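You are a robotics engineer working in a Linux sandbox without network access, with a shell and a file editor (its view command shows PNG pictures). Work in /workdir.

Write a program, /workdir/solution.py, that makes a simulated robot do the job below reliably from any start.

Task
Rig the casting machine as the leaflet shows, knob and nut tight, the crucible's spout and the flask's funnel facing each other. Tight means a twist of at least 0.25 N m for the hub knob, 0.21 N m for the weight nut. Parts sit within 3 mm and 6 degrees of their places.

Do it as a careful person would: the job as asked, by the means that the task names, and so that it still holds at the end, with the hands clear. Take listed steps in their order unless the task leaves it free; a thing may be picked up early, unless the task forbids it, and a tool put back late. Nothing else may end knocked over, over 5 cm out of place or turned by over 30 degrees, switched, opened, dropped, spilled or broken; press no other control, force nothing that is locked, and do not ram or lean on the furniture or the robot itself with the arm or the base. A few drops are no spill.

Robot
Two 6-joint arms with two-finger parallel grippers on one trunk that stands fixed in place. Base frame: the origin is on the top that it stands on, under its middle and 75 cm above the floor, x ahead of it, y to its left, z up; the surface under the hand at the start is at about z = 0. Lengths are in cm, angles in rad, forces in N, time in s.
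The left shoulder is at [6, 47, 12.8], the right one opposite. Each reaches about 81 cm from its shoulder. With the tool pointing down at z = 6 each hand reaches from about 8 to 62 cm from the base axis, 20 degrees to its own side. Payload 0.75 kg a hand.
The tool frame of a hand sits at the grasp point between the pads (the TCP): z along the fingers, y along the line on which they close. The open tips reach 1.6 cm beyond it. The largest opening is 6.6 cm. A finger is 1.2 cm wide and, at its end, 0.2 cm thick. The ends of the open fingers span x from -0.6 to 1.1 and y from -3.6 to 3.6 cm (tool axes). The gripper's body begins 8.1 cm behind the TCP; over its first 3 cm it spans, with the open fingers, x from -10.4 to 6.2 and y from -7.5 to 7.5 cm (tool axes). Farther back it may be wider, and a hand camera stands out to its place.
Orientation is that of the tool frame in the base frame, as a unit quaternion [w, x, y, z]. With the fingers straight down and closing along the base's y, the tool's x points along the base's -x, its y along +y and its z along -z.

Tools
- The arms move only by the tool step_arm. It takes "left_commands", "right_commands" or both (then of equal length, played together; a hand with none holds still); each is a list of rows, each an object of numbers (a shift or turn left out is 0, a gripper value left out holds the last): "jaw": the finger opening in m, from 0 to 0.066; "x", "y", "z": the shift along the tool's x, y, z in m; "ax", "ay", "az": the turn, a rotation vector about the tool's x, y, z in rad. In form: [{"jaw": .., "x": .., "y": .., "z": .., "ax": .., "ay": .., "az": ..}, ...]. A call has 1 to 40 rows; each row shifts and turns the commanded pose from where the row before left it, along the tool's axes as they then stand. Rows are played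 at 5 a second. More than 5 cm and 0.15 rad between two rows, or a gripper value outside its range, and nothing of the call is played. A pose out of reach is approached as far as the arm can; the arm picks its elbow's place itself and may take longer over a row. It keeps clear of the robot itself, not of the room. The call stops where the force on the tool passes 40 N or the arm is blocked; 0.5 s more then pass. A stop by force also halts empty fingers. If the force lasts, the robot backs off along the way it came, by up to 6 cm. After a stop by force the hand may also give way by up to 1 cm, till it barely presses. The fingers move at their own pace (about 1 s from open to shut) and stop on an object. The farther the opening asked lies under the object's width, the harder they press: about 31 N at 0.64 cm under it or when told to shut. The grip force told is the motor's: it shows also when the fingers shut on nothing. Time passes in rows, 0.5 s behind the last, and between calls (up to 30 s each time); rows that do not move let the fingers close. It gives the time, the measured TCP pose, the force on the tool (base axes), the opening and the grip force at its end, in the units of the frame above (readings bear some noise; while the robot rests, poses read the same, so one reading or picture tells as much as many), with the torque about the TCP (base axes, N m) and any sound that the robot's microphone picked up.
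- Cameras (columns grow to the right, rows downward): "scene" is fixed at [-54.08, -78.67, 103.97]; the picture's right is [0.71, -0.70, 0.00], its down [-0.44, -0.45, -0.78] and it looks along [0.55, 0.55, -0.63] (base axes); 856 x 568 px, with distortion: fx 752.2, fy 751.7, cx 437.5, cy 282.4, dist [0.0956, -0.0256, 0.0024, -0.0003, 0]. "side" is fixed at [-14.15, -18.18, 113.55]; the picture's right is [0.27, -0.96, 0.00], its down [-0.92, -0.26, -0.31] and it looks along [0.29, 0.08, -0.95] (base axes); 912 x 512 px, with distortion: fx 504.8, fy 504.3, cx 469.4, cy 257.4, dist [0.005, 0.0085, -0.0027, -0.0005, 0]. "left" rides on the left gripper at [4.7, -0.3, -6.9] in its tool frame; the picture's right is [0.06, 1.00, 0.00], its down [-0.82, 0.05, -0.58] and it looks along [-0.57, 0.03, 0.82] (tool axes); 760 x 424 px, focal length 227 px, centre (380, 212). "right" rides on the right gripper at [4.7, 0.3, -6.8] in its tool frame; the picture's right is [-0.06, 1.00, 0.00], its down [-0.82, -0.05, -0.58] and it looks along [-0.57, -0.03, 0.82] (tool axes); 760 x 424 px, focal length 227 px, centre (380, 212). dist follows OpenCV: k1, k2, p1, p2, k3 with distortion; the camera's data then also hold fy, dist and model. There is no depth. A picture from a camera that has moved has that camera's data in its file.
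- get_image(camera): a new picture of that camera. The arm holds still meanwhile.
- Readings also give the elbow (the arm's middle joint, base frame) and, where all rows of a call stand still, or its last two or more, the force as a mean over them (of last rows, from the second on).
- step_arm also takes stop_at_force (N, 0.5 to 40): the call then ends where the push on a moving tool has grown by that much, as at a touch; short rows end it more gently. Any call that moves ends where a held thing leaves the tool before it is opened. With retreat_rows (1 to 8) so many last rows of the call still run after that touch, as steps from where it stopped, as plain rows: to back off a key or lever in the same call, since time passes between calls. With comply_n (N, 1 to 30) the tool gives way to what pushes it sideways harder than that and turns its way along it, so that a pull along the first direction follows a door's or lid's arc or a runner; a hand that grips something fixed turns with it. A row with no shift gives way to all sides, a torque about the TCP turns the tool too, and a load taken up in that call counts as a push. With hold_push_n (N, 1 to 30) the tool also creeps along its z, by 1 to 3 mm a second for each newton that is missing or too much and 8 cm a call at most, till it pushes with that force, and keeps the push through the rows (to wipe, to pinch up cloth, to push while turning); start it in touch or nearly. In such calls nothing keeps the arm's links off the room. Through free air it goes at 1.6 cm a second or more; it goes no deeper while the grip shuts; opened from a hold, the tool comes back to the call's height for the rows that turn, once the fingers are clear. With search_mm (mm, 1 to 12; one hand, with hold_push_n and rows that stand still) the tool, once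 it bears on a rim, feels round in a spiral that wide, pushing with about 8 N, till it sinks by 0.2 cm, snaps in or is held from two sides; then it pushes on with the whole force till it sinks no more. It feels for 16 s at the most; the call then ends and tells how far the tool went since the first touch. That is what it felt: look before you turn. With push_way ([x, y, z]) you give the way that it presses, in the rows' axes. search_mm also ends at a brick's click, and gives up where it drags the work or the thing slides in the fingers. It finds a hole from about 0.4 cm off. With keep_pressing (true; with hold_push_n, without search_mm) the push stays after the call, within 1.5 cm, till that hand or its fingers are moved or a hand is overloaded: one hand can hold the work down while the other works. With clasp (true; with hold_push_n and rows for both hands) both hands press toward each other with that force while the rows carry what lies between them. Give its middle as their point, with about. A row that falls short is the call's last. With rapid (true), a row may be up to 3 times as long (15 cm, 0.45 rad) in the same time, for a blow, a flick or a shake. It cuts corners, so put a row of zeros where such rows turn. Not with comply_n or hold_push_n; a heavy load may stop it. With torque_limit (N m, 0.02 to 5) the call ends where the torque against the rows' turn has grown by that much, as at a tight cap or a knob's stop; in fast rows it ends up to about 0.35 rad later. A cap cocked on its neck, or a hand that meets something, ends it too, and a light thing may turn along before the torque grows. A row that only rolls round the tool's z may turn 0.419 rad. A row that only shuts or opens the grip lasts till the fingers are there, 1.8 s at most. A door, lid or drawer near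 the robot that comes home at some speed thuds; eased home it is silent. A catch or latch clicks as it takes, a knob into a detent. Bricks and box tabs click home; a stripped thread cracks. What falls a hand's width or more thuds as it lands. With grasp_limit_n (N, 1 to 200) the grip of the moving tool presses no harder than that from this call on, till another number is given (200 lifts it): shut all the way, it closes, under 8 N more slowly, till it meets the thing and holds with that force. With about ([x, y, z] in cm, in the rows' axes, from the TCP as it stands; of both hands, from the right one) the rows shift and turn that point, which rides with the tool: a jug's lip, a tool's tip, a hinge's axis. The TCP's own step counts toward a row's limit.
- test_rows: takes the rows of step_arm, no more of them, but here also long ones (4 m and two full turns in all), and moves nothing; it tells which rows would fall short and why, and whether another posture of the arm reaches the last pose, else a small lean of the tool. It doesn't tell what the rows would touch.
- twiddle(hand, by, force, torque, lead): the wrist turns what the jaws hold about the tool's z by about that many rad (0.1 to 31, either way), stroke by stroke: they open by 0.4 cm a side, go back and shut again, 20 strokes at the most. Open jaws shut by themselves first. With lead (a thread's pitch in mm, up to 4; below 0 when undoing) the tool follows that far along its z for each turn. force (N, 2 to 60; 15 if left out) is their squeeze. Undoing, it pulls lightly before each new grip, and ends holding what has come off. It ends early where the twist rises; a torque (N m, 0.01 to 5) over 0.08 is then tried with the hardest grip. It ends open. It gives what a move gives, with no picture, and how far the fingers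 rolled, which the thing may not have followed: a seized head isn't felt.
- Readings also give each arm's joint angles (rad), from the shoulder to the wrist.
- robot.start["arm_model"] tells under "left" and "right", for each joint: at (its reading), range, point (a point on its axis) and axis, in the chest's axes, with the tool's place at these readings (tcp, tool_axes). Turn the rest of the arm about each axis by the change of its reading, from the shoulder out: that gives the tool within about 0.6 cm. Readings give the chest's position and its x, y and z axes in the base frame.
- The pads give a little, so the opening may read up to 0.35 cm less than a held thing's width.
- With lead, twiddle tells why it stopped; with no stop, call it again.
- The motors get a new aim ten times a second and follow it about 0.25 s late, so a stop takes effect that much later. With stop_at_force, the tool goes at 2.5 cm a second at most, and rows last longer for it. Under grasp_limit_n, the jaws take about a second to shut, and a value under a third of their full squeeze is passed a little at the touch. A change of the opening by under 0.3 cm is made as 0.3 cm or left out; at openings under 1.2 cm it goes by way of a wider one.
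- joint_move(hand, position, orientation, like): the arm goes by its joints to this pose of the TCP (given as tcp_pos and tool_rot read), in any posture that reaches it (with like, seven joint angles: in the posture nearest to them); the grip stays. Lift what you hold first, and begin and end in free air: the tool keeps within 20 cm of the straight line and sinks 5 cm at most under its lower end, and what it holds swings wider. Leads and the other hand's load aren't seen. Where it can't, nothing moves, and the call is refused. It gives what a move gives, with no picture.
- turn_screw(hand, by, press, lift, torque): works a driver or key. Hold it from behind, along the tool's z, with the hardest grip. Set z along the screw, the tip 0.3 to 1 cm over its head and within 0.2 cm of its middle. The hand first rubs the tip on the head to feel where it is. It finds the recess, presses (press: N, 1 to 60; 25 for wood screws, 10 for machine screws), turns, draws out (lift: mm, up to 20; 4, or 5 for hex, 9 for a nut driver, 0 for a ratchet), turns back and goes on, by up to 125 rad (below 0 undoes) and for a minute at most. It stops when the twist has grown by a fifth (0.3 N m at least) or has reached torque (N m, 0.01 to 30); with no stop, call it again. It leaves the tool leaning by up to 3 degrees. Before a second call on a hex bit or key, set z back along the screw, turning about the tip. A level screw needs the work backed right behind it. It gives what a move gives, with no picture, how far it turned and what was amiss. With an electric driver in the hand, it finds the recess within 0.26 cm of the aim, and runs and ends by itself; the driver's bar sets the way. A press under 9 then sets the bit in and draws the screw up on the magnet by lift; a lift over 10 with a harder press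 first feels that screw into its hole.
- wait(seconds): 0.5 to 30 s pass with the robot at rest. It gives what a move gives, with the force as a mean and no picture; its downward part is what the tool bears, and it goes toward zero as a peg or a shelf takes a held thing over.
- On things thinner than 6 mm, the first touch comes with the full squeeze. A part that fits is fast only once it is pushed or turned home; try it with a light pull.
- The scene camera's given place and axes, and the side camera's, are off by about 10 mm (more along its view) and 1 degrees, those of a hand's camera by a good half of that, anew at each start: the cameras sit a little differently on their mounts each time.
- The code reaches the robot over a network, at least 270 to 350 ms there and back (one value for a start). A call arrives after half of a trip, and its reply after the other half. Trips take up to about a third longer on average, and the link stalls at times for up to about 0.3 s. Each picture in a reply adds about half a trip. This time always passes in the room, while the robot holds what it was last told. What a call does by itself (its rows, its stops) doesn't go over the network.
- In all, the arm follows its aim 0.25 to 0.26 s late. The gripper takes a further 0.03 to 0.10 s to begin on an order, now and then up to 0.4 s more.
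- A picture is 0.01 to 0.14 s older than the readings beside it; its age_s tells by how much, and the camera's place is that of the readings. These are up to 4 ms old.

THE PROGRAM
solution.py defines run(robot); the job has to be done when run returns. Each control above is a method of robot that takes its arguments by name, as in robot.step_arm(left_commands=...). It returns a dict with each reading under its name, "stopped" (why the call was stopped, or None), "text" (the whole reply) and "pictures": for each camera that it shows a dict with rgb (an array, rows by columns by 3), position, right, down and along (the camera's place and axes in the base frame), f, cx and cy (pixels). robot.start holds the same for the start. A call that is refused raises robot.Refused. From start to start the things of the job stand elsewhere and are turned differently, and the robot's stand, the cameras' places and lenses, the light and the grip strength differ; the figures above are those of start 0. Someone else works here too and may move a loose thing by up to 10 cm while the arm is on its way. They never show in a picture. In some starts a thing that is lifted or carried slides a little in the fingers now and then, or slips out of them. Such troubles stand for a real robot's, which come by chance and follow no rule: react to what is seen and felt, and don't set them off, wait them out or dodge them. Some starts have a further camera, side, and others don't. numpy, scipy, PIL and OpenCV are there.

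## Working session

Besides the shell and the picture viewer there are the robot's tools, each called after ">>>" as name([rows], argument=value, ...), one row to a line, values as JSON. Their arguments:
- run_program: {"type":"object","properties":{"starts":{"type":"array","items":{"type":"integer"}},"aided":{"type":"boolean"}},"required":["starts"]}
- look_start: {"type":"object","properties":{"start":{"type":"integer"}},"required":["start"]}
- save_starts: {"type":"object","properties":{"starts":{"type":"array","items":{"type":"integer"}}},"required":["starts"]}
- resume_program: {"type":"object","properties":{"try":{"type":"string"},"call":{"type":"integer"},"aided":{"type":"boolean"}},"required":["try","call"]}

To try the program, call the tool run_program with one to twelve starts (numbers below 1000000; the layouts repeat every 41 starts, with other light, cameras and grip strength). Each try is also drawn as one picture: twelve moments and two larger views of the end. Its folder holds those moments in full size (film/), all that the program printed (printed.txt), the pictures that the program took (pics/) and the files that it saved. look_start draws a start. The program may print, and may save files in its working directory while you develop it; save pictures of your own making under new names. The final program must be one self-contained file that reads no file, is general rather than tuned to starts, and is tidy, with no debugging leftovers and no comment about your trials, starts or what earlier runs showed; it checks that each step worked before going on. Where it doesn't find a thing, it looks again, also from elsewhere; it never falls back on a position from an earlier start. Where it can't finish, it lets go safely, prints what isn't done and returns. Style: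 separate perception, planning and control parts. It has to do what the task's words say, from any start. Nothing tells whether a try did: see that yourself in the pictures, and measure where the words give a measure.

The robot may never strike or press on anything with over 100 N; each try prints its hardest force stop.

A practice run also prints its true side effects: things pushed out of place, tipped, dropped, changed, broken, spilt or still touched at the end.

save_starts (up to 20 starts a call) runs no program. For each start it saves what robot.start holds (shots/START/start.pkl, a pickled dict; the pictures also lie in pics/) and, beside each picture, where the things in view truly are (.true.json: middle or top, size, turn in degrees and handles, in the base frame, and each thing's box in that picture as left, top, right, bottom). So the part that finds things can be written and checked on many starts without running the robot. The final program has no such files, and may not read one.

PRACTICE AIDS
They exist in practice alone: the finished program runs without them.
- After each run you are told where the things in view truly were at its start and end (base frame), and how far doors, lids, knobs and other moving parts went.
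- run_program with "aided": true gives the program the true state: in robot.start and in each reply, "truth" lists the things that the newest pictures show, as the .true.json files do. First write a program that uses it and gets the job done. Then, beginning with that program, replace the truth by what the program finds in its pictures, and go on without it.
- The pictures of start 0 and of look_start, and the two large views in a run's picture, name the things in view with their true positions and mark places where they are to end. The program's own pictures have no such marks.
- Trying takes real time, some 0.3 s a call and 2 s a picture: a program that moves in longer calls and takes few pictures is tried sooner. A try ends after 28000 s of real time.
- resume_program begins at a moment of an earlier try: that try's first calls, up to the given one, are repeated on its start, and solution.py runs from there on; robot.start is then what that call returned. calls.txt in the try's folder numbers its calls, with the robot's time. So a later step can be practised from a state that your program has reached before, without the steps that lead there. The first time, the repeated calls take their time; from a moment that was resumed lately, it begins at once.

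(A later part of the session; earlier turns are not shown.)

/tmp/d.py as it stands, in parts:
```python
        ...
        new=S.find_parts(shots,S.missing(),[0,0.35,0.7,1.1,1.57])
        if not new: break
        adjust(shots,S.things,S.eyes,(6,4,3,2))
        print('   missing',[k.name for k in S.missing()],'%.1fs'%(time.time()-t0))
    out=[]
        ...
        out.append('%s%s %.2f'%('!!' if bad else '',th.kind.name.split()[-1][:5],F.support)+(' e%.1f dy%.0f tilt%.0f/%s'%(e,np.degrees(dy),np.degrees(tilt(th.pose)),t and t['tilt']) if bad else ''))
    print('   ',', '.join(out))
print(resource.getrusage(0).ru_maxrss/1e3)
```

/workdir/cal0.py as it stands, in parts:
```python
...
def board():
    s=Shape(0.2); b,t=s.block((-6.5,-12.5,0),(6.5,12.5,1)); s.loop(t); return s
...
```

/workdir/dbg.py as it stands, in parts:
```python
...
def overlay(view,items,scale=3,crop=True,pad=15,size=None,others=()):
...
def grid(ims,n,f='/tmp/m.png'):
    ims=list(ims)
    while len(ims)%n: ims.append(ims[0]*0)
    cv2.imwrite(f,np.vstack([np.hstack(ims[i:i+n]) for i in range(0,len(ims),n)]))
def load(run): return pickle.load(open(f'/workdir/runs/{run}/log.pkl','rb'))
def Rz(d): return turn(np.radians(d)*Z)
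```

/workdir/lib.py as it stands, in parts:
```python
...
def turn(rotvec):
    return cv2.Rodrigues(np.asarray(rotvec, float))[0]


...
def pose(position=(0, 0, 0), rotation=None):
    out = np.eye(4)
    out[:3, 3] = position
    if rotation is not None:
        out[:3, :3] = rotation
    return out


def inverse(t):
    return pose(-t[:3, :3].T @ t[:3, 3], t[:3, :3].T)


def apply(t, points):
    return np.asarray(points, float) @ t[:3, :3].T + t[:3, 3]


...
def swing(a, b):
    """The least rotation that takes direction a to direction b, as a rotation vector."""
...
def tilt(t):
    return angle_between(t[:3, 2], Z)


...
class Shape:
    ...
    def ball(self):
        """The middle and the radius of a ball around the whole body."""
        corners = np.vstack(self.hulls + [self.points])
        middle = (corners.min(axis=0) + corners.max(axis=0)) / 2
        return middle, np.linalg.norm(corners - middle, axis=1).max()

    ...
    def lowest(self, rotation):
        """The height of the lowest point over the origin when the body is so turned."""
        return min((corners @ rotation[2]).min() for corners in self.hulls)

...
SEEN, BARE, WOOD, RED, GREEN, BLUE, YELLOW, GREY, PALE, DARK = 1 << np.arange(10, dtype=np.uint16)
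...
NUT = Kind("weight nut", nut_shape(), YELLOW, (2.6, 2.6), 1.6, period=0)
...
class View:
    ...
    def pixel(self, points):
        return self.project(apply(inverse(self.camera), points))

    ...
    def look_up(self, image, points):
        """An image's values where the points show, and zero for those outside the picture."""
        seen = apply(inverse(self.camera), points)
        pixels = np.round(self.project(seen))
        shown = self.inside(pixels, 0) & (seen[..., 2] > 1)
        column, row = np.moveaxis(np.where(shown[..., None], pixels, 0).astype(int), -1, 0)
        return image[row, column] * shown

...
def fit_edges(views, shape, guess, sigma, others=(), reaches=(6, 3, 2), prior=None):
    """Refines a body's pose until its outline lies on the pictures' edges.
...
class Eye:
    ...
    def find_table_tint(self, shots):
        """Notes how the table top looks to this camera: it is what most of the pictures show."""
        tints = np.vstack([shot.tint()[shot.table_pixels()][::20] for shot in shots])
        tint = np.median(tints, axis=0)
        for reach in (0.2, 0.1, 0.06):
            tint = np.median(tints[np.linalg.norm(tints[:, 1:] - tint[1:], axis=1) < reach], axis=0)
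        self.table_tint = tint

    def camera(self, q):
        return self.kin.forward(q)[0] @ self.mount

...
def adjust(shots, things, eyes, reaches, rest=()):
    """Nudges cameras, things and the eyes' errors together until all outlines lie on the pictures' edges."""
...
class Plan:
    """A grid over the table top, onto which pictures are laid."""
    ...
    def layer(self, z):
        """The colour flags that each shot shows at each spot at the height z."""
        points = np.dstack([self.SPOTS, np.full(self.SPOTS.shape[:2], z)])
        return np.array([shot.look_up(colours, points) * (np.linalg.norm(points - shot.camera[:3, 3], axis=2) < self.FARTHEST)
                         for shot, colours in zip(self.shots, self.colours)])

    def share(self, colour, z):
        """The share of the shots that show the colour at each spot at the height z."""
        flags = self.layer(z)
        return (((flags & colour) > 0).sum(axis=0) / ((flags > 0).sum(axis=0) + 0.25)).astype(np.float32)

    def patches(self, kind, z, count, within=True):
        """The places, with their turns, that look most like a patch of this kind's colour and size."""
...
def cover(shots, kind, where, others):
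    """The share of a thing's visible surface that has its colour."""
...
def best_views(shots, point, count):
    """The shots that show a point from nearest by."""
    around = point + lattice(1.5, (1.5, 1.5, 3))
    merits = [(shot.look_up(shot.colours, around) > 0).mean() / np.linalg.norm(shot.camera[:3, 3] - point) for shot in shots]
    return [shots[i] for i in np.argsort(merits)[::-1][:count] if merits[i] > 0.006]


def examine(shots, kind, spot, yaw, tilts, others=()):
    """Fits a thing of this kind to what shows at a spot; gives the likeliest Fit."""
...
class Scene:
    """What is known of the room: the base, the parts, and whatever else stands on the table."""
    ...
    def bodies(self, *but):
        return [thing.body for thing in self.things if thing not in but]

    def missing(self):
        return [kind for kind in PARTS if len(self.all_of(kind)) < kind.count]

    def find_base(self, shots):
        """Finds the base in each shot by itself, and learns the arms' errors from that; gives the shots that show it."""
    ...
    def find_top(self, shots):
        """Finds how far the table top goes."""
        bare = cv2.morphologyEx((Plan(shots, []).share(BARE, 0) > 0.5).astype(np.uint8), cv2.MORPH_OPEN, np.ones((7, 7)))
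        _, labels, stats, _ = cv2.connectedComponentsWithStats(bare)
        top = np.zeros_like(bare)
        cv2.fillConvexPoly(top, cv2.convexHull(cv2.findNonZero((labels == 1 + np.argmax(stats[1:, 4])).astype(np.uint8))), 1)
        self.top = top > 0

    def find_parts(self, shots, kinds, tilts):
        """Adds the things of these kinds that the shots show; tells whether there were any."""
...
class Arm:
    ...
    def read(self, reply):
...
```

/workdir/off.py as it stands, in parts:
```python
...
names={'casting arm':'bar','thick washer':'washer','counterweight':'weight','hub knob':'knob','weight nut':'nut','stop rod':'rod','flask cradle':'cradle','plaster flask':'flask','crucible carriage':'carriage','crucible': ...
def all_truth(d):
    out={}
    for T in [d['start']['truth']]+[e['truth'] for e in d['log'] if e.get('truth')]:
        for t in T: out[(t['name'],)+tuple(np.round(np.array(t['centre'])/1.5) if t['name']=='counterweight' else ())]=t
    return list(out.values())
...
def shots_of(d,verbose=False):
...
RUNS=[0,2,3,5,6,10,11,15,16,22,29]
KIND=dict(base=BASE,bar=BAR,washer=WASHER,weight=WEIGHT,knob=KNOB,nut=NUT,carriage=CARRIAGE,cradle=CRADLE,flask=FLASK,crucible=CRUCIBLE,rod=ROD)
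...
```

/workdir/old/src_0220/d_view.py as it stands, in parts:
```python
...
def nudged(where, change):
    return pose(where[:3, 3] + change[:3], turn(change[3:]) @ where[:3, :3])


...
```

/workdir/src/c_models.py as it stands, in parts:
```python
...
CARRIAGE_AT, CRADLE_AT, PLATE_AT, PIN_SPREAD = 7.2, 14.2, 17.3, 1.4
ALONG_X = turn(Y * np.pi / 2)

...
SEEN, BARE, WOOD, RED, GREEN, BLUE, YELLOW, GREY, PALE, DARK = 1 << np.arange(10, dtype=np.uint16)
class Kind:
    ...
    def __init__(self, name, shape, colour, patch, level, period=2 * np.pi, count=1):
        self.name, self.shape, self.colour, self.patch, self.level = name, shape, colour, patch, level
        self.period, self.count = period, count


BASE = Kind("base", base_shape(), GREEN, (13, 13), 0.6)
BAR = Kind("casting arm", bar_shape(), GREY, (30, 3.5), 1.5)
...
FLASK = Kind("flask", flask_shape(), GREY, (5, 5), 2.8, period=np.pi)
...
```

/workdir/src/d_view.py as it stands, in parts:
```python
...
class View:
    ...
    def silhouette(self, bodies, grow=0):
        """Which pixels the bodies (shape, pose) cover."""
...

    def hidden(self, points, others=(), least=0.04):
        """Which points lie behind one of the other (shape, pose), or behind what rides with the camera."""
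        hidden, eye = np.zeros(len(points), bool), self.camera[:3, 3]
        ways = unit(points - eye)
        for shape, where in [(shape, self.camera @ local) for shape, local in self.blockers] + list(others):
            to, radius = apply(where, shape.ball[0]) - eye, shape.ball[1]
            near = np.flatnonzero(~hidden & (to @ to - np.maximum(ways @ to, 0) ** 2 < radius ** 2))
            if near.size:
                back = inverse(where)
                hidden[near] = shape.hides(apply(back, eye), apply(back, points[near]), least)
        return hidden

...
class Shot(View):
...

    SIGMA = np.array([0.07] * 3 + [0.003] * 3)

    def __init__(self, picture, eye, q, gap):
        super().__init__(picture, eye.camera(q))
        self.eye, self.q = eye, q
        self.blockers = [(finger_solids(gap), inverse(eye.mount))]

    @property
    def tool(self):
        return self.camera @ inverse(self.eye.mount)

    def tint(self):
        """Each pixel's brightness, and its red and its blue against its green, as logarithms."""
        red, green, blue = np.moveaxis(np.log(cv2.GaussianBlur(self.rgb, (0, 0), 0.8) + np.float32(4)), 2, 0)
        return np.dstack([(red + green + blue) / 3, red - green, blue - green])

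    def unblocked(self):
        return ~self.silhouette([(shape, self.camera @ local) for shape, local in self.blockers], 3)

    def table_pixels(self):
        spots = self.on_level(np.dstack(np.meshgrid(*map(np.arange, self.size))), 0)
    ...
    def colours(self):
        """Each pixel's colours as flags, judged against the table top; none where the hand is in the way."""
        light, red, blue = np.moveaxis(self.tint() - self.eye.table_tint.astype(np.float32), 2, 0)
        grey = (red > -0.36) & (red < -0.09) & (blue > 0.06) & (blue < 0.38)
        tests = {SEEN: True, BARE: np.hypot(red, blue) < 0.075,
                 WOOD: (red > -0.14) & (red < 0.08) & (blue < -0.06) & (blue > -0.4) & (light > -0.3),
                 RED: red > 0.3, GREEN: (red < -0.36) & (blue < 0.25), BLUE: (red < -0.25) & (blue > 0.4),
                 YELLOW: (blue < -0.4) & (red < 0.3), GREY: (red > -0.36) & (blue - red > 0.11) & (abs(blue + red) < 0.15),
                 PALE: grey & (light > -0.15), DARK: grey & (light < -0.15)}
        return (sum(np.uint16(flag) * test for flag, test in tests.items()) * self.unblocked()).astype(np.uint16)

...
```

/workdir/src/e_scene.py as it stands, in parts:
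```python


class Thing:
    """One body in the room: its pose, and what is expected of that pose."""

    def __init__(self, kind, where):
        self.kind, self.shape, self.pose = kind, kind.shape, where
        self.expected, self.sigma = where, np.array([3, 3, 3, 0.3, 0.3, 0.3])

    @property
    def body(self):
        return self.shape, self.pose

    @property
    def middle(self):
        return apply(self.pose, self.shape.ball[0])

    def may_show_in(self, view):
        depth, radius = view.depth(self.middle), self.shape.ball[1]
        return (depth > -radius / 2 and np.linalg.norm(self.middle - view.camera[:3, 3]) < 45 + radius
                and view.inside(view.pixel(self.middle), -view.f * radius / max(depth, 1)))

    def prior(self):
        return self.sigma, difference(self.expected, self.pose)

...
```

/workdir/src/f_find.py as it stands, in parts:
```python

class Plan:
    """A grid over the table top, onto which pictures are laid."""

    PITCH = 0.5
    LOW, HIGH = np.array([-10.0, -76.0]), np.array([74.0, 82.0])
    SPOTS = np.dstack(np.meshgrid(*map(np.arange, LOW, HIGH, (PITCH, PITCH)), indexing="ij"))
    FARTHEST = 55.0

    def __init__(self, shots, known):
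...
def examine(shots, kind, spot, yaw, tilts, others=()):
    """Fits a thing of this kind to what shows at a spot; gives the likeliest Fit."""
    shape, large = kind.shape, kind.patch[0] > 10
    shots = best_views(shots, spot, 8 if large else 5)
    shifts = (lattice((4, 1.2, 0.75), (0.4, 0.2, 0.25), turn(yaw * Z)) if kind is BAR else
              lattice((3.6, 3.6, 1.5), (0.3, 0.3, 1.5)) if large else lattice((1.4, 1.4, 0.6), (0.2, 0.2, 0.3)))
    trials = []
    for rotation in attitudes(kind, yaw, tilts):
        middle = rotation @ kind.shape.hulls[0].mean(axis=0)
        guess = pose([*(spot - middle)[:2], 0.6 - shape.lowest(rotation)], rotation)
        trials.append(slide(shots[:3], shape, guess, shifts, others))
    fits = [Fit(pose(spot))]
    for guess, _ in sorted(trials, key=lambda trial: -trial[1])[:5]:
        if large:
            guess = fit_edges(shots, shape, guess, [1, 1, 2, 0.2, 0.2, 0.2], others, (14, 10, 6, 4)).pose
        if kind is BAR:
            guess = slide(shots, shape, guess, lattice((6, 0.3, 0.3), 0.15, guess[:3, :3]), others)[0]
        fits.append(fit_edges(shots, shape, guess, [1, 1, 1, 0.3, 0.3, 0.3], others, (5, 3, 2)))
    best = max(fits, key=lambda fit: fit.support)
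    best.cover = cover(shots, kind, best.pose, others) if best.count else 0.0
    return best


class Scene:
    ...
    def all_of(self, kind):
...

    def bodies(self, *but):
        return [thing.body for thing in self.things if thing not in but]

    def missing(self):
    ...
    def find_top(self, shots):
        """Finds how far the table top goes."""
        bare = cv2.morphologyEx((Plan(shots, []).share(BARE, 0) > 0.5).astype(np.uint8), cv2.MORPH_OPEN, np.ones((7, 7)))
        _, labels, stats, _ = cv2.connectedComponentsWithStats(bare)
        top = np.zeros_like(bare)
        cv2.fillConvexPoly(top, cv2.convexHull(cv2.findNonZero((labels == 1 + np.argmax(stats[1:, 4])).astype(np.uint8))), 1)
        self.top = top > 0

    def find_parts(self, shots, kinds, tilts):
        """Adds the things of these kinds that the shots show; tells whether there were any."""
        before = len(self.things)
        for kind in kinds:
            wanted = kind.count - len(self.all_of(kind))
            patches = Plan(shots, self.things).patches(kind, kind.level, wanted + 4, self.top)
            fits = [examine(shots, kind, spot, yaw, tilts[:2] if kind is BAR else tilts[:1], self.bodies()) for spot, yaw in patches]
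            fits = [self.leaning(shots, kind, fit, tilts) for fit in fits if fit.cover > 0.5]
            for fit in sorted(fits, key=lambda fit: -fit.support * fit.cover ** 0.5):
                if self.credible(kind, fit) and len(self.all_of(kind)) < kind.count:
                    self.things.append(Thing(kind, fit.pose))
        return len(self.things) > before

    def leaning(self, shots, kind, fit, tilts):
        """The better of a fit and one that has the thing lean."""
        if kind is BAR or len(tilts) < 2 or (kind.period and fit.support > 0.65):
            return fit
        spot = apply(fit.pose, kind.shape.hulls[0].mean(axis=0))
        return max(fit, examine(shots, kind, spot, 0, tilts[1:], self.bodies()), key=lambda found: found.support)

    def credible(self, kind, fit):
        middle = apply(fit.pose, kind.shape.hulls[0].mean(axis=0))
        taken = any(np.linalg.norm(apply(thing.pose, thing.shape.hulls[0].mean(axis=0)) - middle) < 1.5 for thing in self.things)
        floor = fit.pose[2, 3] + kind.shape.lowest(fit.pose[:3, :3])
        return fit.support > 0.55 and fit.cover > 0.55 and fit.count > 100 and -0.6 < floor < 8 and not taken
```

```bash
cd /workdir && cat > /tmp/e.py <<'E'
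from off import *
import sys,cProfile,pstats
ims=[]
for s in map(int,sys.argv[1:]):
    t0=time.time(); d=load('010_start%d'%s); eyes,shots=shots_of(d); T=all_truth(d)
    for E in eyes.values(): E.find_table_tint([v for v in shots if v.eye is E])
    S=Scene(list(eyes.values())); sh=S.find_base(shots); S.find_top(shots)
    pr=cProfile.Profile(); pr.enable()
    S.find_parts(shots,S.missing(),[0,0.35,0.7,1.1,1.57]); adjust(shots,S.things,S.eyes,(6,4,3,2))
    pr.disable()
    for kind in S.missing():
        print(s,kind.name,[(t['centre'],t['tilt']) for t in T if KIND.get(names.get(t['name'])) is kind])
        for spot,yaw in Plan(shots,S.things).patches(kind,kind.level,3):
            F=examine(shots,kind,spot,yaw,[0],S.bodies()); print('    ',spot,'sup %.2f cov %.2f n %4d'%(F.support,F.cover,F.count),F.pose[:3,3])
    P=Plan(shots,[]); im=np.dstack([P.share(BARE,0),S.top*0.3+P.share(WOOD,1)*0.7,(P.layer(0)>0).sum(0)/6]).clip(0,1)
    ims.append(cv2.resize((im[::-1,::-1]*255).astype(np.uint8),None,fx=2,fy=2,interpolation=0))
grid(ims,2)
pstats.Stats(pr).sort_stats('tottime').print_stats(8)
E
./py /tmp/e.py 2 5 10 16 | cut -c1-160
```

```text
2 stop rod [([40.5, 42.0, 6.0], 0)]
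     [21.5 72.   9.8] sup 0.29 cov 0.21 n  155 [20.26 72.82  1.29]
     [41.  42.5  9.8] sup 0.68 cov 0.92 n  288 [40.81 42.23  0.99]
     [21.5 76.5  9.8] sup 0.32 cov 0.21 n  145 [20.25 76.82  0.95]
2 weight nut [([39.5, 27.7, 0.8], 0)]
     [39.5 27.5  1.6] sup 0.75 cov 0.96 n  344 [40.02 27.87 -0.06]
     [ 34.5 -69.5   1.6] sup 0.42 cov 0.25 n  106 [ 35.42 -69.48   0.18]
     [ 34.  -75.    1.6] sup 0.72 cov 0.25 n  100 [ 34.44 -75.2    0.3 ]
2 washer [([49.0, 46.4, 0.4], 0)]
     [49.  46.5  1.2] sup 0.85 cov 0.77 n  187 [49.28 46.6  -0.  ]
     [ 32.5 -41.5   1.2] sup 0.46 cov 0.66 n  144 [ 32.11 -42.04   0.91]
     [ 41.5 -20.5   1.2] sup 0.19 cov 0.67 n   86 [ 41.71 -20.81   0.8 ]
5 weight [([33.5, 47.6, 0.7], 0), ([24.6, 43.0, 0.7], 0), ([22.1, -2.3, 1.7], 19)]
     [34.  47.5  1.4] sup 0.80 cov 0.99 n  405 [34.07 47.8   0.03]
     [25.5 43.   1.4] sup 0.71 cov 0.90 n  364 [25.21 43.24 -0.09]
     [ 29.  -76.    1.4] sup 0.51 cov 0.20 n  129 [ 28.42 -74.55   0.22]
5 stop rod [([45.5, 37.0, 6.0], 0)]
     [25.  69.   9.8] sup 0.27 cov 0.31 n  162 [25.89 70.5  -0.01]
     [46.5 37.5  9.8] sup 0.63 cov 0.81 n  295 [46.26 37.28  1.03]
     [18.5 64.5  9.8] sup 0.24 cov 0.14 n   98 [19.02 65.93  1.59]
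5 weight nut [([56.7, 35.3, 0.8], 0)]
     [57.  35.5  1.6] sup 0.67 cov 0.96 n  284 [57.5  35.66 -0.07]
     [22.  80.5  1.6] sup 0.60 cov 0.68 n  128 [22.18 79.75  1.27]
     [ 40.  -75.    1.6] sup 0.47 cov 0.28 n  105 [ 39.84 -73.88   0.4 ]
10 washer [([52.8, 42.0, 0.4], 0)]
     [ 37.5 -47.    1.2] sup 0.45 cov 0.71 n  240 [ 37.37 -46.04   1.53]
     [ -6.  -67.5   1.2] sup 0.37 cov 0.38 n  103 [ -5.97 -68.59   1.41]
     [53.  42.   1.2] sup 0.81 cov 0.71 n  140 [53.2 42.1 -0.1]
16 hub knob [([30.0, 50.0, 1.1], 0)]
     [4.5 0.  2. ] sup 0.19 cov 0.83 n  601 [ 3.9  -0.41  0.75]
     [ 32.  -62.5   2. ] sup 0.33 cov 0.87 n  465 [ 32.24 -63.08   0.01]
     [31.5 -6.5  2. ] sup 0.27 cov 0.74 n  551 [31.19 -6.63 -0.42]
         30635371 function calls in 46.001 seconds

   Ordered by: internal time
   List reduced from 279 to 8 due to restriction <8>

   ncalls  tottime  percall  cumtime  percall filename:lineno(function)
    84189    4.371    0.000   11.976    0.000 /workdir/lib.py:206(hides)
   850591    4.026    0.000    4.026    0.000 {method 'reduce' of 'numpy.ufunc' objects}
   189182    3.263    0.000    5.080    0.000 /workdir/lib.py:224(span)
     9813    3.053    0.000   33.028    0.003 /workdir/lib.py:697(slide)
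   962937    2.673    0.000    2.860    0.000 /workdir/lib.py:53(apply)
    35035    2.568    0.000   17.593    0.001 /workdir/lib.py:567(hidden)
    88464    2.427    0.000    4.249    0.000 /workdir/lib.py:710(<genexpr>)
```

View /tmp/m.png

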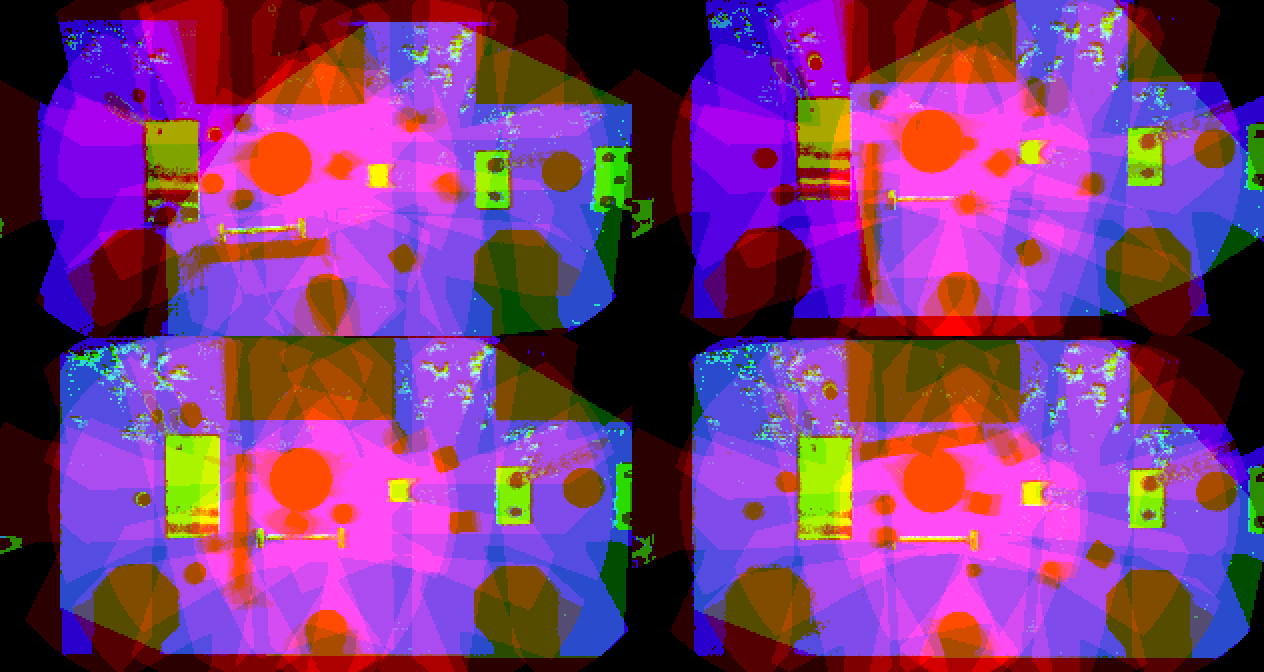

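```bash
cd /workdir && cat > /tmp/c.py <<'E'
from off import *
ims=[]
for s in RUNS:
    d=load('010_start%d'%s); eyes,shots=shots_of(d); c=pickle.load(open('runs/010_start%d/cal.pkl'%s,'rb')); T=all_truth(d)
    for v,C in zip(shots,c['cams']): v.camera=C
    for E in eyes.values(): E.find_table_tint([v for v in shots if v.eye is E])
    P=Plan(shots,[]); bare=cv2.erode((P.share(BARE|WOOD,0)>0.8).astype(np.uint8),np.ones((5,5)))>0
    b=[t for t in T if t['name']=='weight board'][0]; B=pose([*b['centre'][:2],1],Rz(b['yaw']))
    pts=np.dstack([Plan.SPOTS,np.zeros(bare.shape)]); loc=apply(inverse(B),pts)
    onb=(abs(loc[...,0])<5.5)&(abs(loc[...,1])<11.5); offb=(abs(loc[...,0])>8.5)|(abs(loc[...,1])>14.5)
    for t in T:
        if t['name'] in('arm rest','flask chock'):
            l=apply(inverse(pose(t['centre'],Rz(t['yaw']))),pts); offb&=(abs(l[...,0])>t['size'][0]/2+3)|(abs(l[...,1])>t['size'][1]/2+3)
    offb&=pts[...,1]>c['things'][0][1][1,3]-42
    A=[];Bb=[]
    for v in shots:
        tint=v.tint()-v.eye.table_tint; ok=(v.colours&(SEEN|RED|GREEN|BLUE|GREY|YELLOW))==SEEN
        for out,m,z in((A,offb&bare,0),(Bb,onb&bare,1)):
            p=pts[m]+[0,0,z]; p=p[np.linalg.norm(p-v.camera[:3,3],axis=1)<50]; p=p[v.look_up(ok,p)>0]
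            out.append(np.stack([v.look_up(tint[...,i],p) for i in range(3)],1))
    row=[]
    for j,i,rj,ri in((0,2,(-.8,.8),(-.3,.3)),(1,2,(-.3,.3),(-.3,.3))):
        H=[np.histogram2d(x[:,j],x[:,i],90,[rj,ri])[0][::-1] for x in map(np.vstack,(A,Bb))]
        H=np.dstack([(H[0]/H[0].max())**.35,(H[1]/H[1].max())**.35,(H[1]/H[1].max())**.35]); H=cv2.resize((H*255).astype(np.uint8),None,fx=2,fy=2,interpolation=0)
        H[90,::2]=(0,0,255);H[::2,90]=(0,0,255);H[0]=255;H[:,0]=255; H[::4,60]=(0,0,255);H[::4,120]=(0,0,255); row.append(H)
    ims.append(np.hstack(row))
grid(ims,4)
E
./py /tmp/c.py
```

```text
(no output)
```

View /tmp/m.png

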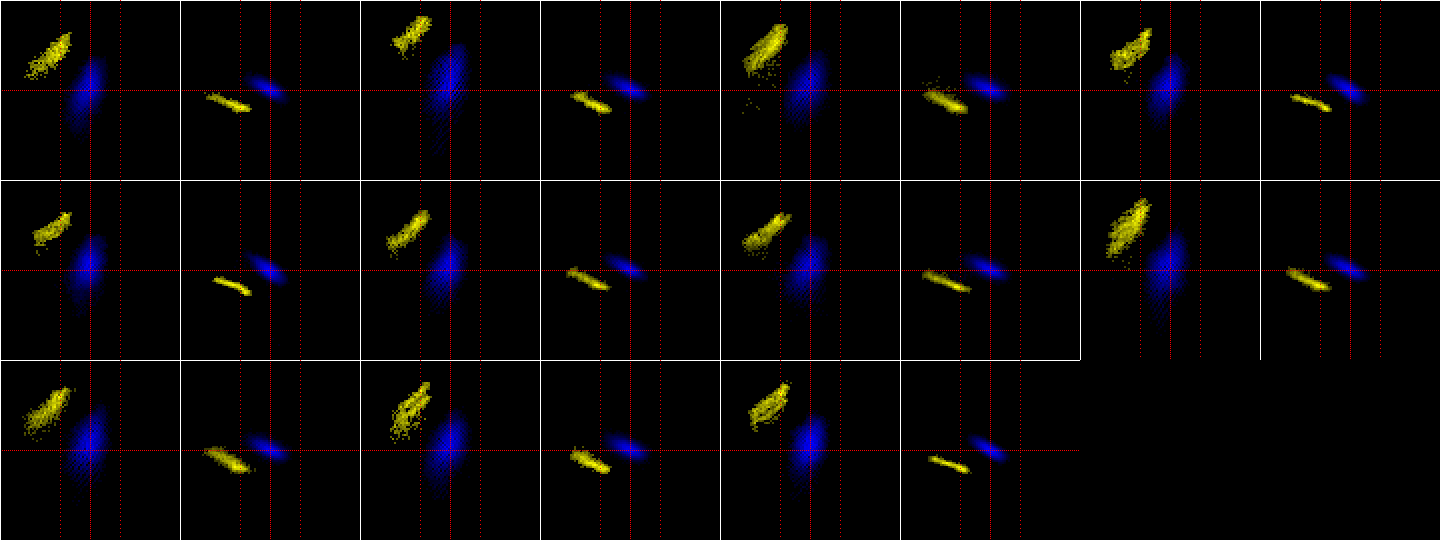

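```bash
cd /workdir && python3 - <<'E'
p='/workdir/src/d_view.py'; s=open(p).read()
a=s.index('        grey = (red > -0.36)'); b=s.index('        return (sum(np.uint16(flag)')
s=s[:a]+'''        hue, grey = 1.75 * red + blue, (red > -0.36) & (red < -0.09) & (blue > 0.06) & (blue < 0.38)
        tests = {SEEN: True, BARE: (abs(hue) < 0.09) & (blue > -0.13) & (blue < 0.065),
                 WOOD: (hue < -0.09) & (red > -0.2) & (blue < -0.02) & (blue > -0.4),
                 RED: red > 0.3, GREEN: (red < -0.36) & (blue < 0.25), BLUE: (red < -0.25) & (blue > 0.4),
                 YELLOW: (blue < -0.4) & (red < 0.3), GREY: (red > -0.36) & (blue - red > 0.11) & (abs(blue + red) < 0.15),
                 PALE: grey & (light > -0.25), DARK: grey & (light < 0.1)}
'''+s[b:]
s=s.replace('''        for shape, where in [(shape, self.camera @ local) for shape, local in self.blockers] + list(others):
            to, radius = apply(where, shape.ball[0]) - eye, shape.ball[1]
''','''        for shape, where in self.riders() + list(others):
            to, radius = where[:3, :3] @ shape.ball[0] + where[:3, 3] - eye, shape.ball[1]
''')
s=s.replace('''    def hidden(self, points''','''    def riders(self):
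        """The bodies that ride with the camera and block its view."""
        return [(shape, self.camera @ local) for shape, local in self.blockers]

    def hidden(self, points''')
s=s.replace("self.silhouette([(shape, self.camera @ local) for shape, local in self.blockers], 3)","self.silhouette(self.riders(), 3)")
open(p,'w').write(s)

p='/workdir/src/f_find.py'; s=open(p).read()
a=s.index('        _, labels, stats, _ = cv2.connected'); b=s.index('    def credible(')
s=s[:a]+'''        _, labels, stats, _ = cv2.connectedComponentsWithStats(bare)
        wide = bare * (stats[labels, cv2.CC_STAT_AREA] * Plan.PITCH ** 2 > 150).astype(np.uint8)
        self.top = cv2.fillConvexPoly(np.zeros_like(bare), cv2.convexHull(cv2.findNonZero(wide)), 1) > 0

    def find_parts(self, shots, kinds, tilts, within=True):
        """Adds the things of these kinds that the shots show; tells whether there were any."""
        before = len(self.things)
        for kind in kinds:
            doubtful, wanted = [], kind.count - len(self.all_of(kind))
            for spot, yaw in Plan(shots, self.things).patches(kind, kind.level, wanted + 5, self.top & within):
                fit = examine(shots, kind, spot, yaw, tilts[:2] if kind is BAR else tilts[:1], self.bodies(near=spot))
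                if fit.support > 0.62 and self.credible(kind, fit):
                    self.things.append(Thing(kind, (fit if kind.period else self.leaning(shots, kind, fit, tilts[:2])).pose))
                elif fit.cover > 0.5:
                    doubtful.append(fit)
                if len(self.all_of(kind)) == kind.count:
                    break
            for fit in sorted(doubtful, key=lambda fit: -fit.support * fit.cover)[:wanted + 1]:
                if len(self.all_of(kind)) < kind.count:
                    fit = self.leaning(shots, kind, fit, tilts)
                    if self.credible(kind, fit):
                        self.things.append(Thing(kind, fit.pose))
        return len(self.things) > before

    def leaning(self, shots, kind, fit, tilts):
        """The better of a fit and one that has the thing lean."""
        if kind is BAR or len(tilts) < 2:
            return fit
        spot = apply(fit.pose, kind.core)
        other = examine(shots, kind, spot, 0, tilts[1:], self.bodies(near=spot))
        return other if other.support > fit.support + 0.02 and self.credible(kind, other) else fit

    def credible(self, kind, fit):
        taken = any(np.linalg.norm(thing.core - apply(fit.pose, kind.core)) < 1.5 for thing in self.things)
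        floor = fit.pose[2, 3] + kind.shape.lowest(fit.pose[:3, :3])
        return fit.support > 0.55 and fit.cover > 0.55 and fit.count > 90 and -0.6 < floor < 8 and not taken
'''
s=s.replace('''    def bodies(self, *but):
        return [thing.body for thing in self.things if thing not in but]
''','''    def bodies(self, but=None, near=None):
        return [thing.body for thing in self.things if thing is not but
                and (near is None or np.linalg.norm(thing.middle - near) < thing.shape.ball[1] + 8)]
''')
s=s.replace('''        middle = rotation @ kind.shape.hulls[0].mean(axis=0)
        guess = pose([*(spot - middle)[:2]''','''        guess = pose([*(spot - rotation @ kind.core)[:2]''')
open(p,'w').write(s)
p='/workdir/src/c_models.py'; s=open(p).read()
s=s.replace('''        self.period, self.count = period, count
''','''        self.period, self.count = period, count
        self.core = shape.hulls[0].mean(axis=0)
''')
open(p,'w').write(s)
p='/workdir/src/e_scene.py'; s=open(p).read()
s=s.replace('''    @property
    def middle''','''    @property
    def core(self):
        return apply(self.pose, self.kind.core)

    @property
    def middle''')
open(p,'w').write(s)
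p='/tmp/d.py'; s=open(p).read()
s=s.replace("[0,0.35,0.7,1.1,1.57])","[0,0.35,0.7,1.1,1.57] if k else [0,0.35])").replace("if not new: break","if not new and k: break").replace("print('   missing'","S.missing() and print('   missing'").replace("    print('   ',', '.join(out))","    print('   ',', '.join(out),'%.0fs'%(time.time()-t0))")
open(p,'w').write(s)
E
python3 build.py x_log.py x3.py
./py /tmp/d.py 0 2 3 5 6 > /tmp/o1 2>&1 & ./py /tmp/d.py 10 11 15 16 22 29 > /tmp/o2 2>&1; wait; cat /tmp/o1 /tmp/o2
```

```text
0 base [36.95  6.5 ] -90 [0, 1, 2, 3, 8, 11] 5.0s
    arm 0.91, weigh 0.82, weigh 0.83, weigh 0.82, carri 0.78, rod 0.71, nut 0.73, cruci 0.74, cradl 0.79, knob 0.64, flask 0.65, washe 0.82 10s
2 base [32.85 11.7 ] -90 [0, 2, 3, 4, 8, 10, 11, 12] 3.0s
    arm 0.87, weigh 0.81, weigh 0.82, weigh 0.86, carri 0.82, rod 0.67, !!nut 0.78 e0.5 dy0 tilt16/0, cruci 0.76, cradl 0.79, knob 0.69, flask 0.70, washe 0.87 7s
3 base [38.07 -3.42] -90 [0, 2, 3, 8, 9, 10, 11] 4.8s
    arm 0.84, weigh 0.80, weigh 0.84, weigh 0.82, carri 0.80, rod 0.62, !!nut 0.84 e0.3 dy0 tilt9/0, cruci 0.77, cradl 0.70, knob 0.68, flask 0.61, washe 0.84 9s
5 base [38.36  6.73] -90 [0, 1, 2, 3, 8, 10, 11] 4.1s
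    arm 0.84, weigh 0.81, weigh 0.75, weigh 0.72, carri 0.80, rod 0.62, !!nut 0.68 e0.8 dy0 tilt5/0, cruci 0.69, cradl 0.75, knob 0.64, !!flask 0.65 e0.9 dy0 tilt2/0, washe 0.89 9s
6 base [37.59  6.06] -90 [0, 1, 2, 3, 8, 10, 11, 12] 4.2s
   missing ['weight nut', 'cradle', 'flask'] 11.3s
   missing ['weight nut'] 12.7s
    arm 0.84, weigh 0.78, weigh 0.84, weigh 0.84, carri 0.83, rod 0.71, cruci 0.68, knob 0.68, washe 0.86, cradl 0.81, flask 0.67, !!nut 0.61 e0.7 dy0 tilt59/53 14s
318.476
10 base [37.88  6.48] -90 [0, 1, 2, 3, 4, 8, 10, 11] 4.7s
    arm 0.89, weigh 0.80, weigh 0.84, weigh 0.85, carri 0.78, rod 0.66, !!nut 0.75 e0.4 dy0 tilt5/0, cruci 0.68, cradl 0.69, knob 0.66, flask 0.64, washe 0.80 11s
11 base [37.71  1.79] -90 [0, 1, 2, 3, 4, 8, 10, 11, 12] 4.4s
   missing ['stop rod', 'hub knob'] 8.9s
    arm 0.80, weigh 0.80, weigh 0.81, weigh 0.83, carri 0.82, nut 0.77, cruci 0.77, cradl 0.74, flask 0.65, washe 0.93, rod 0.63, knob 0.64 11s
15 base [38.35 -3.46] -90 [0, 1, 2, 3, 8, 9, 10, 11] 4.6s
   missing ['weight nut'] 9.6s
    arm 0.85, weigh 0.85, weigh 0.82, weigh 0.80, carri 0.78, rod 0.64, cruci 0.75, cradl 0.76, knob 0.70, flask 0.67, washe 0.93, nut 0.72 11s
16 base [37.38  6.35] -90 [0, 2, 3, 8, 10, 11, 12] 4.8s
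    arm 0.85, weigh 0.81, weigh 0.82, weigh 0.79, carri 0.78, rod 0.70, nut 0.73, cruci 0.77, cradl 0.82, knob 0.74, flask 0.65, washe 0.93 10s
22 base [32.89  6.32] -90 [0, 2, 3, 8, 10, 11, 12] 3.6s
   missing ['weight nut'] 9.2s
    arm 0.87, weigh 0.84, weigh 0.81, weigh 0.83, carri 0.81, rod 0.75, cruci 0.76, cradl 0.81, knob 0.67, flask 0.67, washe 0.91 9s
29 base [37.93 26.29] -89 [0, 3, 6, 10, 12] 4.4s
   missing ['crucible', 'flask'] 12.2s
    arm 0.87, !!weigh 0.74 e0.9 dy0 tilt2/0, weigh 0.86, weigh 0.83, carri 0.86, rod 0.67, nut 0.78, cradl 0.80, knob 0.73, washe 0.90, cruci 0.73, flask 0.68 13s
330.66
```

```bash
cd /workdir && cat > /tmp/b.py <<'E'
from off import *
ims=[]
for s in (2,3,22,10,5):
    d=load('010_start%d'%s); eyes,shots=shots_of(d); c=pickle.load(open('runs/010_start%d/cal.pkl'%s,'rb'))
    for v,C in zip(shots,c['cams']): v.camera=C
    for E in eyes.values(): E.find_table_tint([v for v in shots if v.eye is E])
    T=[T for n,T in c['things'] if n=='nut'][0]; print(s,T[:3,3],np.degrees(tilt(T)),[t['centre'] for t in all_truth(d) if 'nut' in t['name']])
    vs=best_views(shots,T[:3,3],4)
    T0=fit_edges(vs,NUT.shape,pose(apply(T,NUT.core)*[1,1,0]),[1,1,1,.001,.001,.001]); print('  flat',T0.support,T0.pose[:3,3],cover(vs,NUT,T0.pose,[]))
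    for v in vs:
        ims.append(overlay(v,[(NUT.shape,T0.pose)],scale=6,pad=6,size=(170,170)))
        p=v.pixel(apply(T,NUT.core)); im=cv2.getRectSubPix(v.rgb,(50,50),tuple(map(float,p)))[::-1,::-1,::-1]; ims.append(cv2.resize(im,(170,170),interpolation=cv2.INTER_CUBIC))
    while len(ims)%8: ims.append(ims[0]*0)
grid(ims,8)
E
./py /tmp/b.py
```

```text
2 [40.11 27.87  0.16] 17.439744723913915 [[39.5, 27.7, 0.8]]
  flat 0.775650749560531 [39.67 27.81  0.02] 0.9787735849056604
3 [23.62 12.36  0.23] 28.734483031070443 [[23.6, 12.3, 0.8], [21.7, 69.5, 2.0]]
  flat 0.28436805186649516 [23.74 12.87  0.46] 0.7712264150943396
22 [24.96 46.65  0.02] 0.7415405605063664 [[24.7, 46.8, 0.8]]
  flat 0.8398429258989129 [24.97 46.62  0.03] 0.3490566037735849
10 [32.73 45.5   0.01] 5.042327879663674 [[32.5, 45.3, 0.8]]
  flat 0.7703026541909493 [32.74 45.35  0.02] 0.8962264150943396
5 [57.36 35.57 -0.02] 4.4358528238181805 [[56.7, 35.3, 0.8]]
  flat 0.6419180020312645 [57.23 35.54  0.01] 0.9952830188679245
```

View /tmp/m.png

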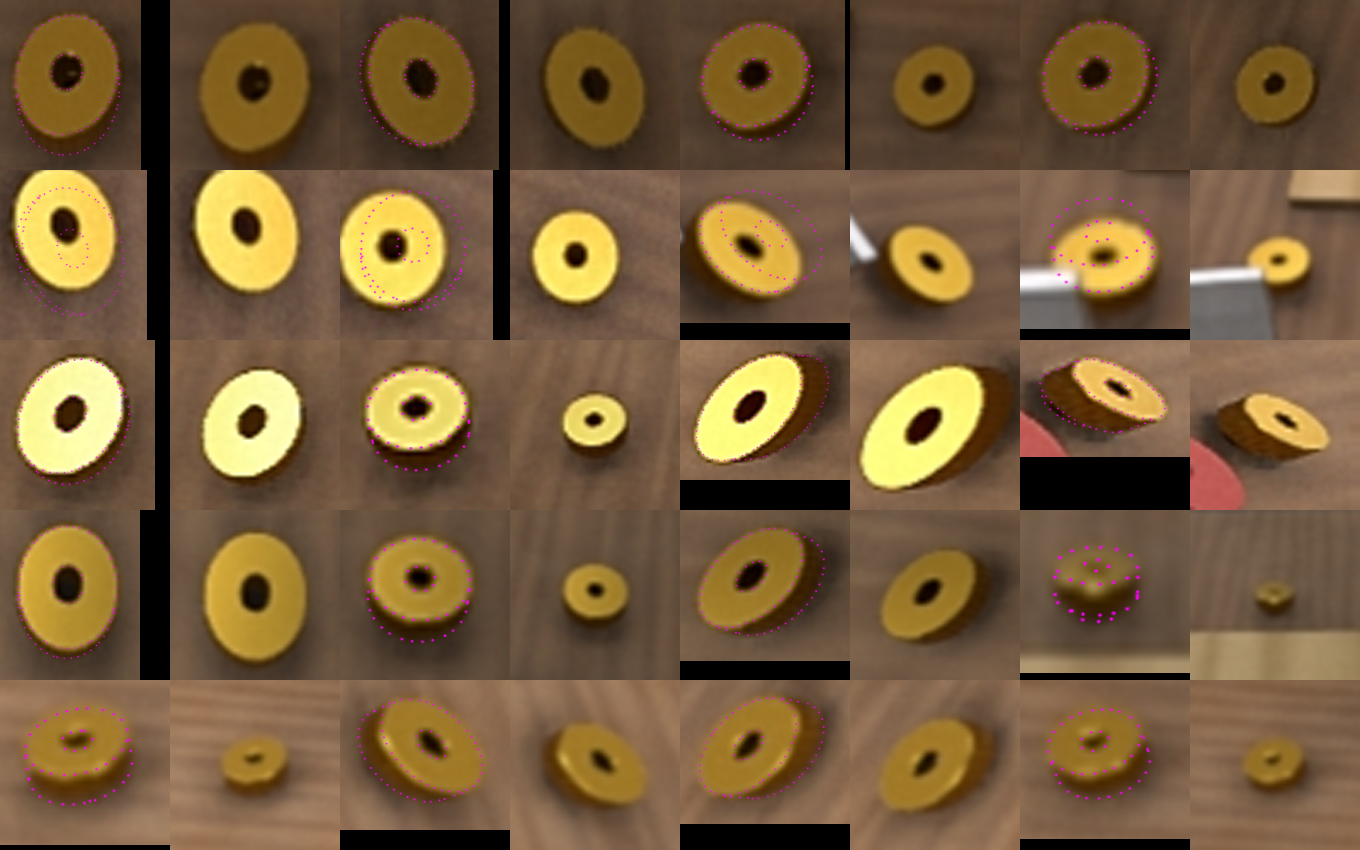

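```bash
cd /workdir && python3 - <<'E'
p='/workdir/src/d_view.py'; s=open(p).read()
s=s.replace("YELLOW: (blue < -0.4) & (red < 0.3), GREY:","YELLOW: (blue < -0.4) & (red < 0.3) | (self.rgb[..., 1] > 225) & (blue < 0.05) & (red < -0.12),\n                 GREY:")
open(p,'w').write(s)
p='/workdir/src/f_find.py'; s=open(p).read()
s=s.replace('''        fits.append(fit_edges(shots, shape, guess, [1, 1, 1, 0.3, 0.3, 0.3], others, (5, 3, 2)))
    best = max(fits, key=lambda fit: fit.support)
    best.cover = cover(shots, kind, best.pose, others) if best.count else 0.0
    return best
''','''        fits.append(fit_edges(shots, shape, guess, LOOSE, others, (5, 3, 2)))
    return settle(shots, kind, max(fits, key=lambda fit: fit.support), others)


def settle(shots, kind, fit, others):
    """The fit with its colour judged, or one that has the thing lie flat if that is about as good."""
    where = fit.pose
    if kind is FLASK:
        where = fit.pose = pose(where[:3, 3], turn(swing(where[:3, 2], Z - where[2, 0] * where[:3, 0])) @ where[:3, :3])
    if fit.count and tilt(where) < 0.5 and kind is not BASE:
        top = pose([0, 0, kind.shape.hulls[0][:, 2].max() * (kind is not FLASK)])
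        guess = nudged(where @ top, np.r_[0, 0, 0, swing(where[:3, 2], Z)]) @ inverse(top)
        flat = fit_edges(shots, kind.shape, guess, FLAT, others, (4, 3, 2))
        fit = flat if flat.support > fit.support - 0.04 else fit
    fit.cover = cover(shots, kind, fit.pose, others) if fit.count else 0.0
    return fit


def clutter(shots, known):
    """How high the things stand, at each spot of the plan, that are neither the base nor a part.

    What a shot shows bare table through is free; so is what lies over a broad wooden board.
    """
    plan = Plan(shots, known)
    for i, colours in enumerate(plan.colours):
        sure = [cv2.erode(((colours & flags) > 0).astype(np.uint8), np.ones((4, 4))) for flags in (BARE, BARE | WOOD)]
        plan.colours[i] = (colours & SEEN) * ((colours & BARE) == 0) + BARE * sure[0] + WOOD * sure[1]

    def opened(mask, *size):
        return cv2.morphologyEx(mask.astype(np.uint8), cv2.MORPH_OPEN, np.ones(size)) > 0

    def grown(mask, *size):
        return cv2.dilate(mask.astype(np.uint8), np.ones(size)) > 0

    def filled(z, free):
        flags = np.bitwise_or.reduce(plan.layer(z))
        return ((flags & SEEN) > 0) & ((flags & free) == 0)

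    foot = opened(filled(0.4, BARE), 2, 2)
    boards = grown(opened(cv2.morphologyEx(plan.share(WOOD, 1.0), cv2.MORPH_CLOSE, np.ones((11, 11))) > 0.4, 14, 14), 5, 5)
    heights, stack = np.where(foot, 1.0, 0.0), foot
    for z in np.arange(1.6, 18, 0.8):
        stack = opened(foot & grown(stack, 3, 3) & np.where(boards | (z > 3), filled(z, WOOD), filled(z, BARE)), 2, 2)
        heights[stack] = z + 0.4
    cards = grown(opened(filled(1.6, WOOD), 8, 48), 9, 5) & foot
    return np.where(cards, np.minimum(CARD_SLOPE * Plan.PITCH * np.cumsum(cards, axis=0), CARD_HEIGHT), heights)
''')
s=s.replace('''class Plan:''','''LOOSE, FLAT = np.array([1, 1, 1, 0.3, 0.3, 0.3]), np.array([1, 1, 1, 1e-3, 1e-3, 0.3])


class Plan:''')
open(p,'w').write(s)
p='/workdir/src/c_models.py'; s=open(p).read()
s=s.replace("ALONG_X = turn","CARD_SLOPE, CARD_HEIGHT = 3.0, 27.0\nALONG_X = turn")
open(p,'w').write(s)
p='/workdir/src/e_scene.py'; s=open(p).read()
s=s.replace('''        self.expected, self.sigma = where, np.array([3, 3, 3, 0.3, 0.3, 0.3])
''','''        lean = 0.3 if tilt(where) > 0.005 else 0.005
        self.expected, self.sigma = where, np.array([3, 3, 3, lean, lean, 0.3])
''')
open(p,'w').write(s)
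p='/tmp/d.py'; s=open(p).read()
s=s.replace("print(resource","""    t1=time.time(); H=clutter(shots,S.things); print('  clutter %.1fs'%(time.time()-t1))
    im=cv2.applyColorMap((np.sqrt(H/27)*255).astype(np.uint8),cv2.COLORMAP_TURBO); im[H==0]=40
    for th in S.things:
        ij=((apply(th.pose,th.shape.skin)[:,:2]-Plan.LOW)/Plan.PITCH).round().astype(int).clip(0,np.array(H.shape)-1); im[ij[:,0],ij[:,1]]=im[ij[:,0],ij[:,1]]//2+127
    cv2.imwrite('/tmp/h%d.png'%s,cv2.resize(im[::-1,::-1],None,fx=2,fy=2,interpolation=0))
print(resource""")
open(p,'w').write(s)
E
python3 build.py x_log.py x3.py
./py /tmp/d.py 0 2 3 5 6 > /tmp/o1 2>&1 & ./py /tmp/d.py 10 11 15 16 22 29 > /tmp/o2 2>&1; wait; cat /tmp/o1 /tmp/o2 | grep -v base;  ./py -c "
from dbg import *
grid([cv2.imread('/tmp/h%d.png'%s) for s in (0,2,6,16,22,29)],2)"
```

```text
    arm 0.91, weigh 0.82, weigh 0.82, weigh 0.82, carri 0.78, rod 0.70, nut 0.73, cruci 0.74, cradl 0.79, knob 0.64, flask 0.65, washe 0.83 11s
  clutter 2.6s
    arm 0.87, weigh 0.81, weigh 0.82, weigh 0.86, carri 0.81, rod 0.67, !!nut 0.80 e0.5 dy0 tilt16/0, cruci 0.76, cradl 0.79, knob 0.69, flask 0.70, washe 0.87 8s
  clutter 2.5s
   missing ['stop rod'] 10.4s
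    arm 0.84, weigh 0.79, weigh 0.82, weigh 0.82, carri 0.80, !!nut 0.84 e0.3 dy0 tilt8/0, cruci 0.77, cradl 0.70, knob 0.68, flask 0.63, washe 0.84, rod 0.62 12s
  clutter 2.5s
    arm 0.84, weigh 0.80, weigh 0.75, weigh 0.72, carri 0.79, rod 0.62, nut 0.68, cruci 0.70, cradl 0.74, knob 0.63, flask 0.65, washe 0.89 12s
  clutter 2.5s
   missing ['weight nut', 'cradle', 'flask'] 13.3s
    arm 0.84, weigh 0.77, weigh 0.82, weigh 0.84, carri 0.82, rod 0.71, cruci 0.68, knob 0.68, washe 0.86, nut 0.63, cradl 0.82, flask 0.67 15s
  clutter 2.6s
326.772
    arm 0.89, weigh 0.81, weigh 0.84, weigh 0.85, carri 0.78, rod 0.66, nut 0.75, cruci 0.69, cradl 0.70, !!knob 0.66 e0.2 dy0 tilt0/5, flask 0.64, washe 0.80 11s
  clutter 2.3s
   missing ['stop rod'] 9.0s
    arm 0.80, weigh 0.80, weigh 0.81, weigh 0.82, carri 0.82, nut 0.77, cruci 0.78, cradl 0.74, knob 0.68, flask 0.65, washe 0.93, rod 0.62 10s
  clutter 2.2s
   missing ['weight nut', 'hub knob'] 9.7s
    arm 0.85, weigh 0.86, weigh 0.83, weigh 0.79, carri 0.78, rod 0.64, cruci 0.75, cradl 0.76, flask 0.67, washe 0.94, nut 0.72, knob 0.70 12s
  clutter 2.4s
   missing ['flask'] 10.2s
    arm 0.85, weigh 0.80, weigh 0.82, weigh 0.79, carri 0.79, rod 0.71, nut 0.72, cruci 0.76, cradl 0.82, knob 0.74, washe 0.93, flask 0.65 12s
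  clutter 2.3s
    arm 0.87, weigh 0.83, weigh 0.80, weigh 0.83, carri 0.81, rod 0.75, nut 0.83, cruci 0.76, cradl 0.81, knob 0.67, flask 0.67, washe 0.91 10s
  clutter 2.5s
   missing ['crucible', 'flask'] 13.9s
    arm 0.87, weigh 0.82, weigh 0.82, weigh 0.82, carri 0.86, rod 0.66, nut 0.78, cradl 0.80, knob 0.72, washe 0.89, cruci 0.74, flask 0.68 16s
  clutter 2.4s
330.848
```

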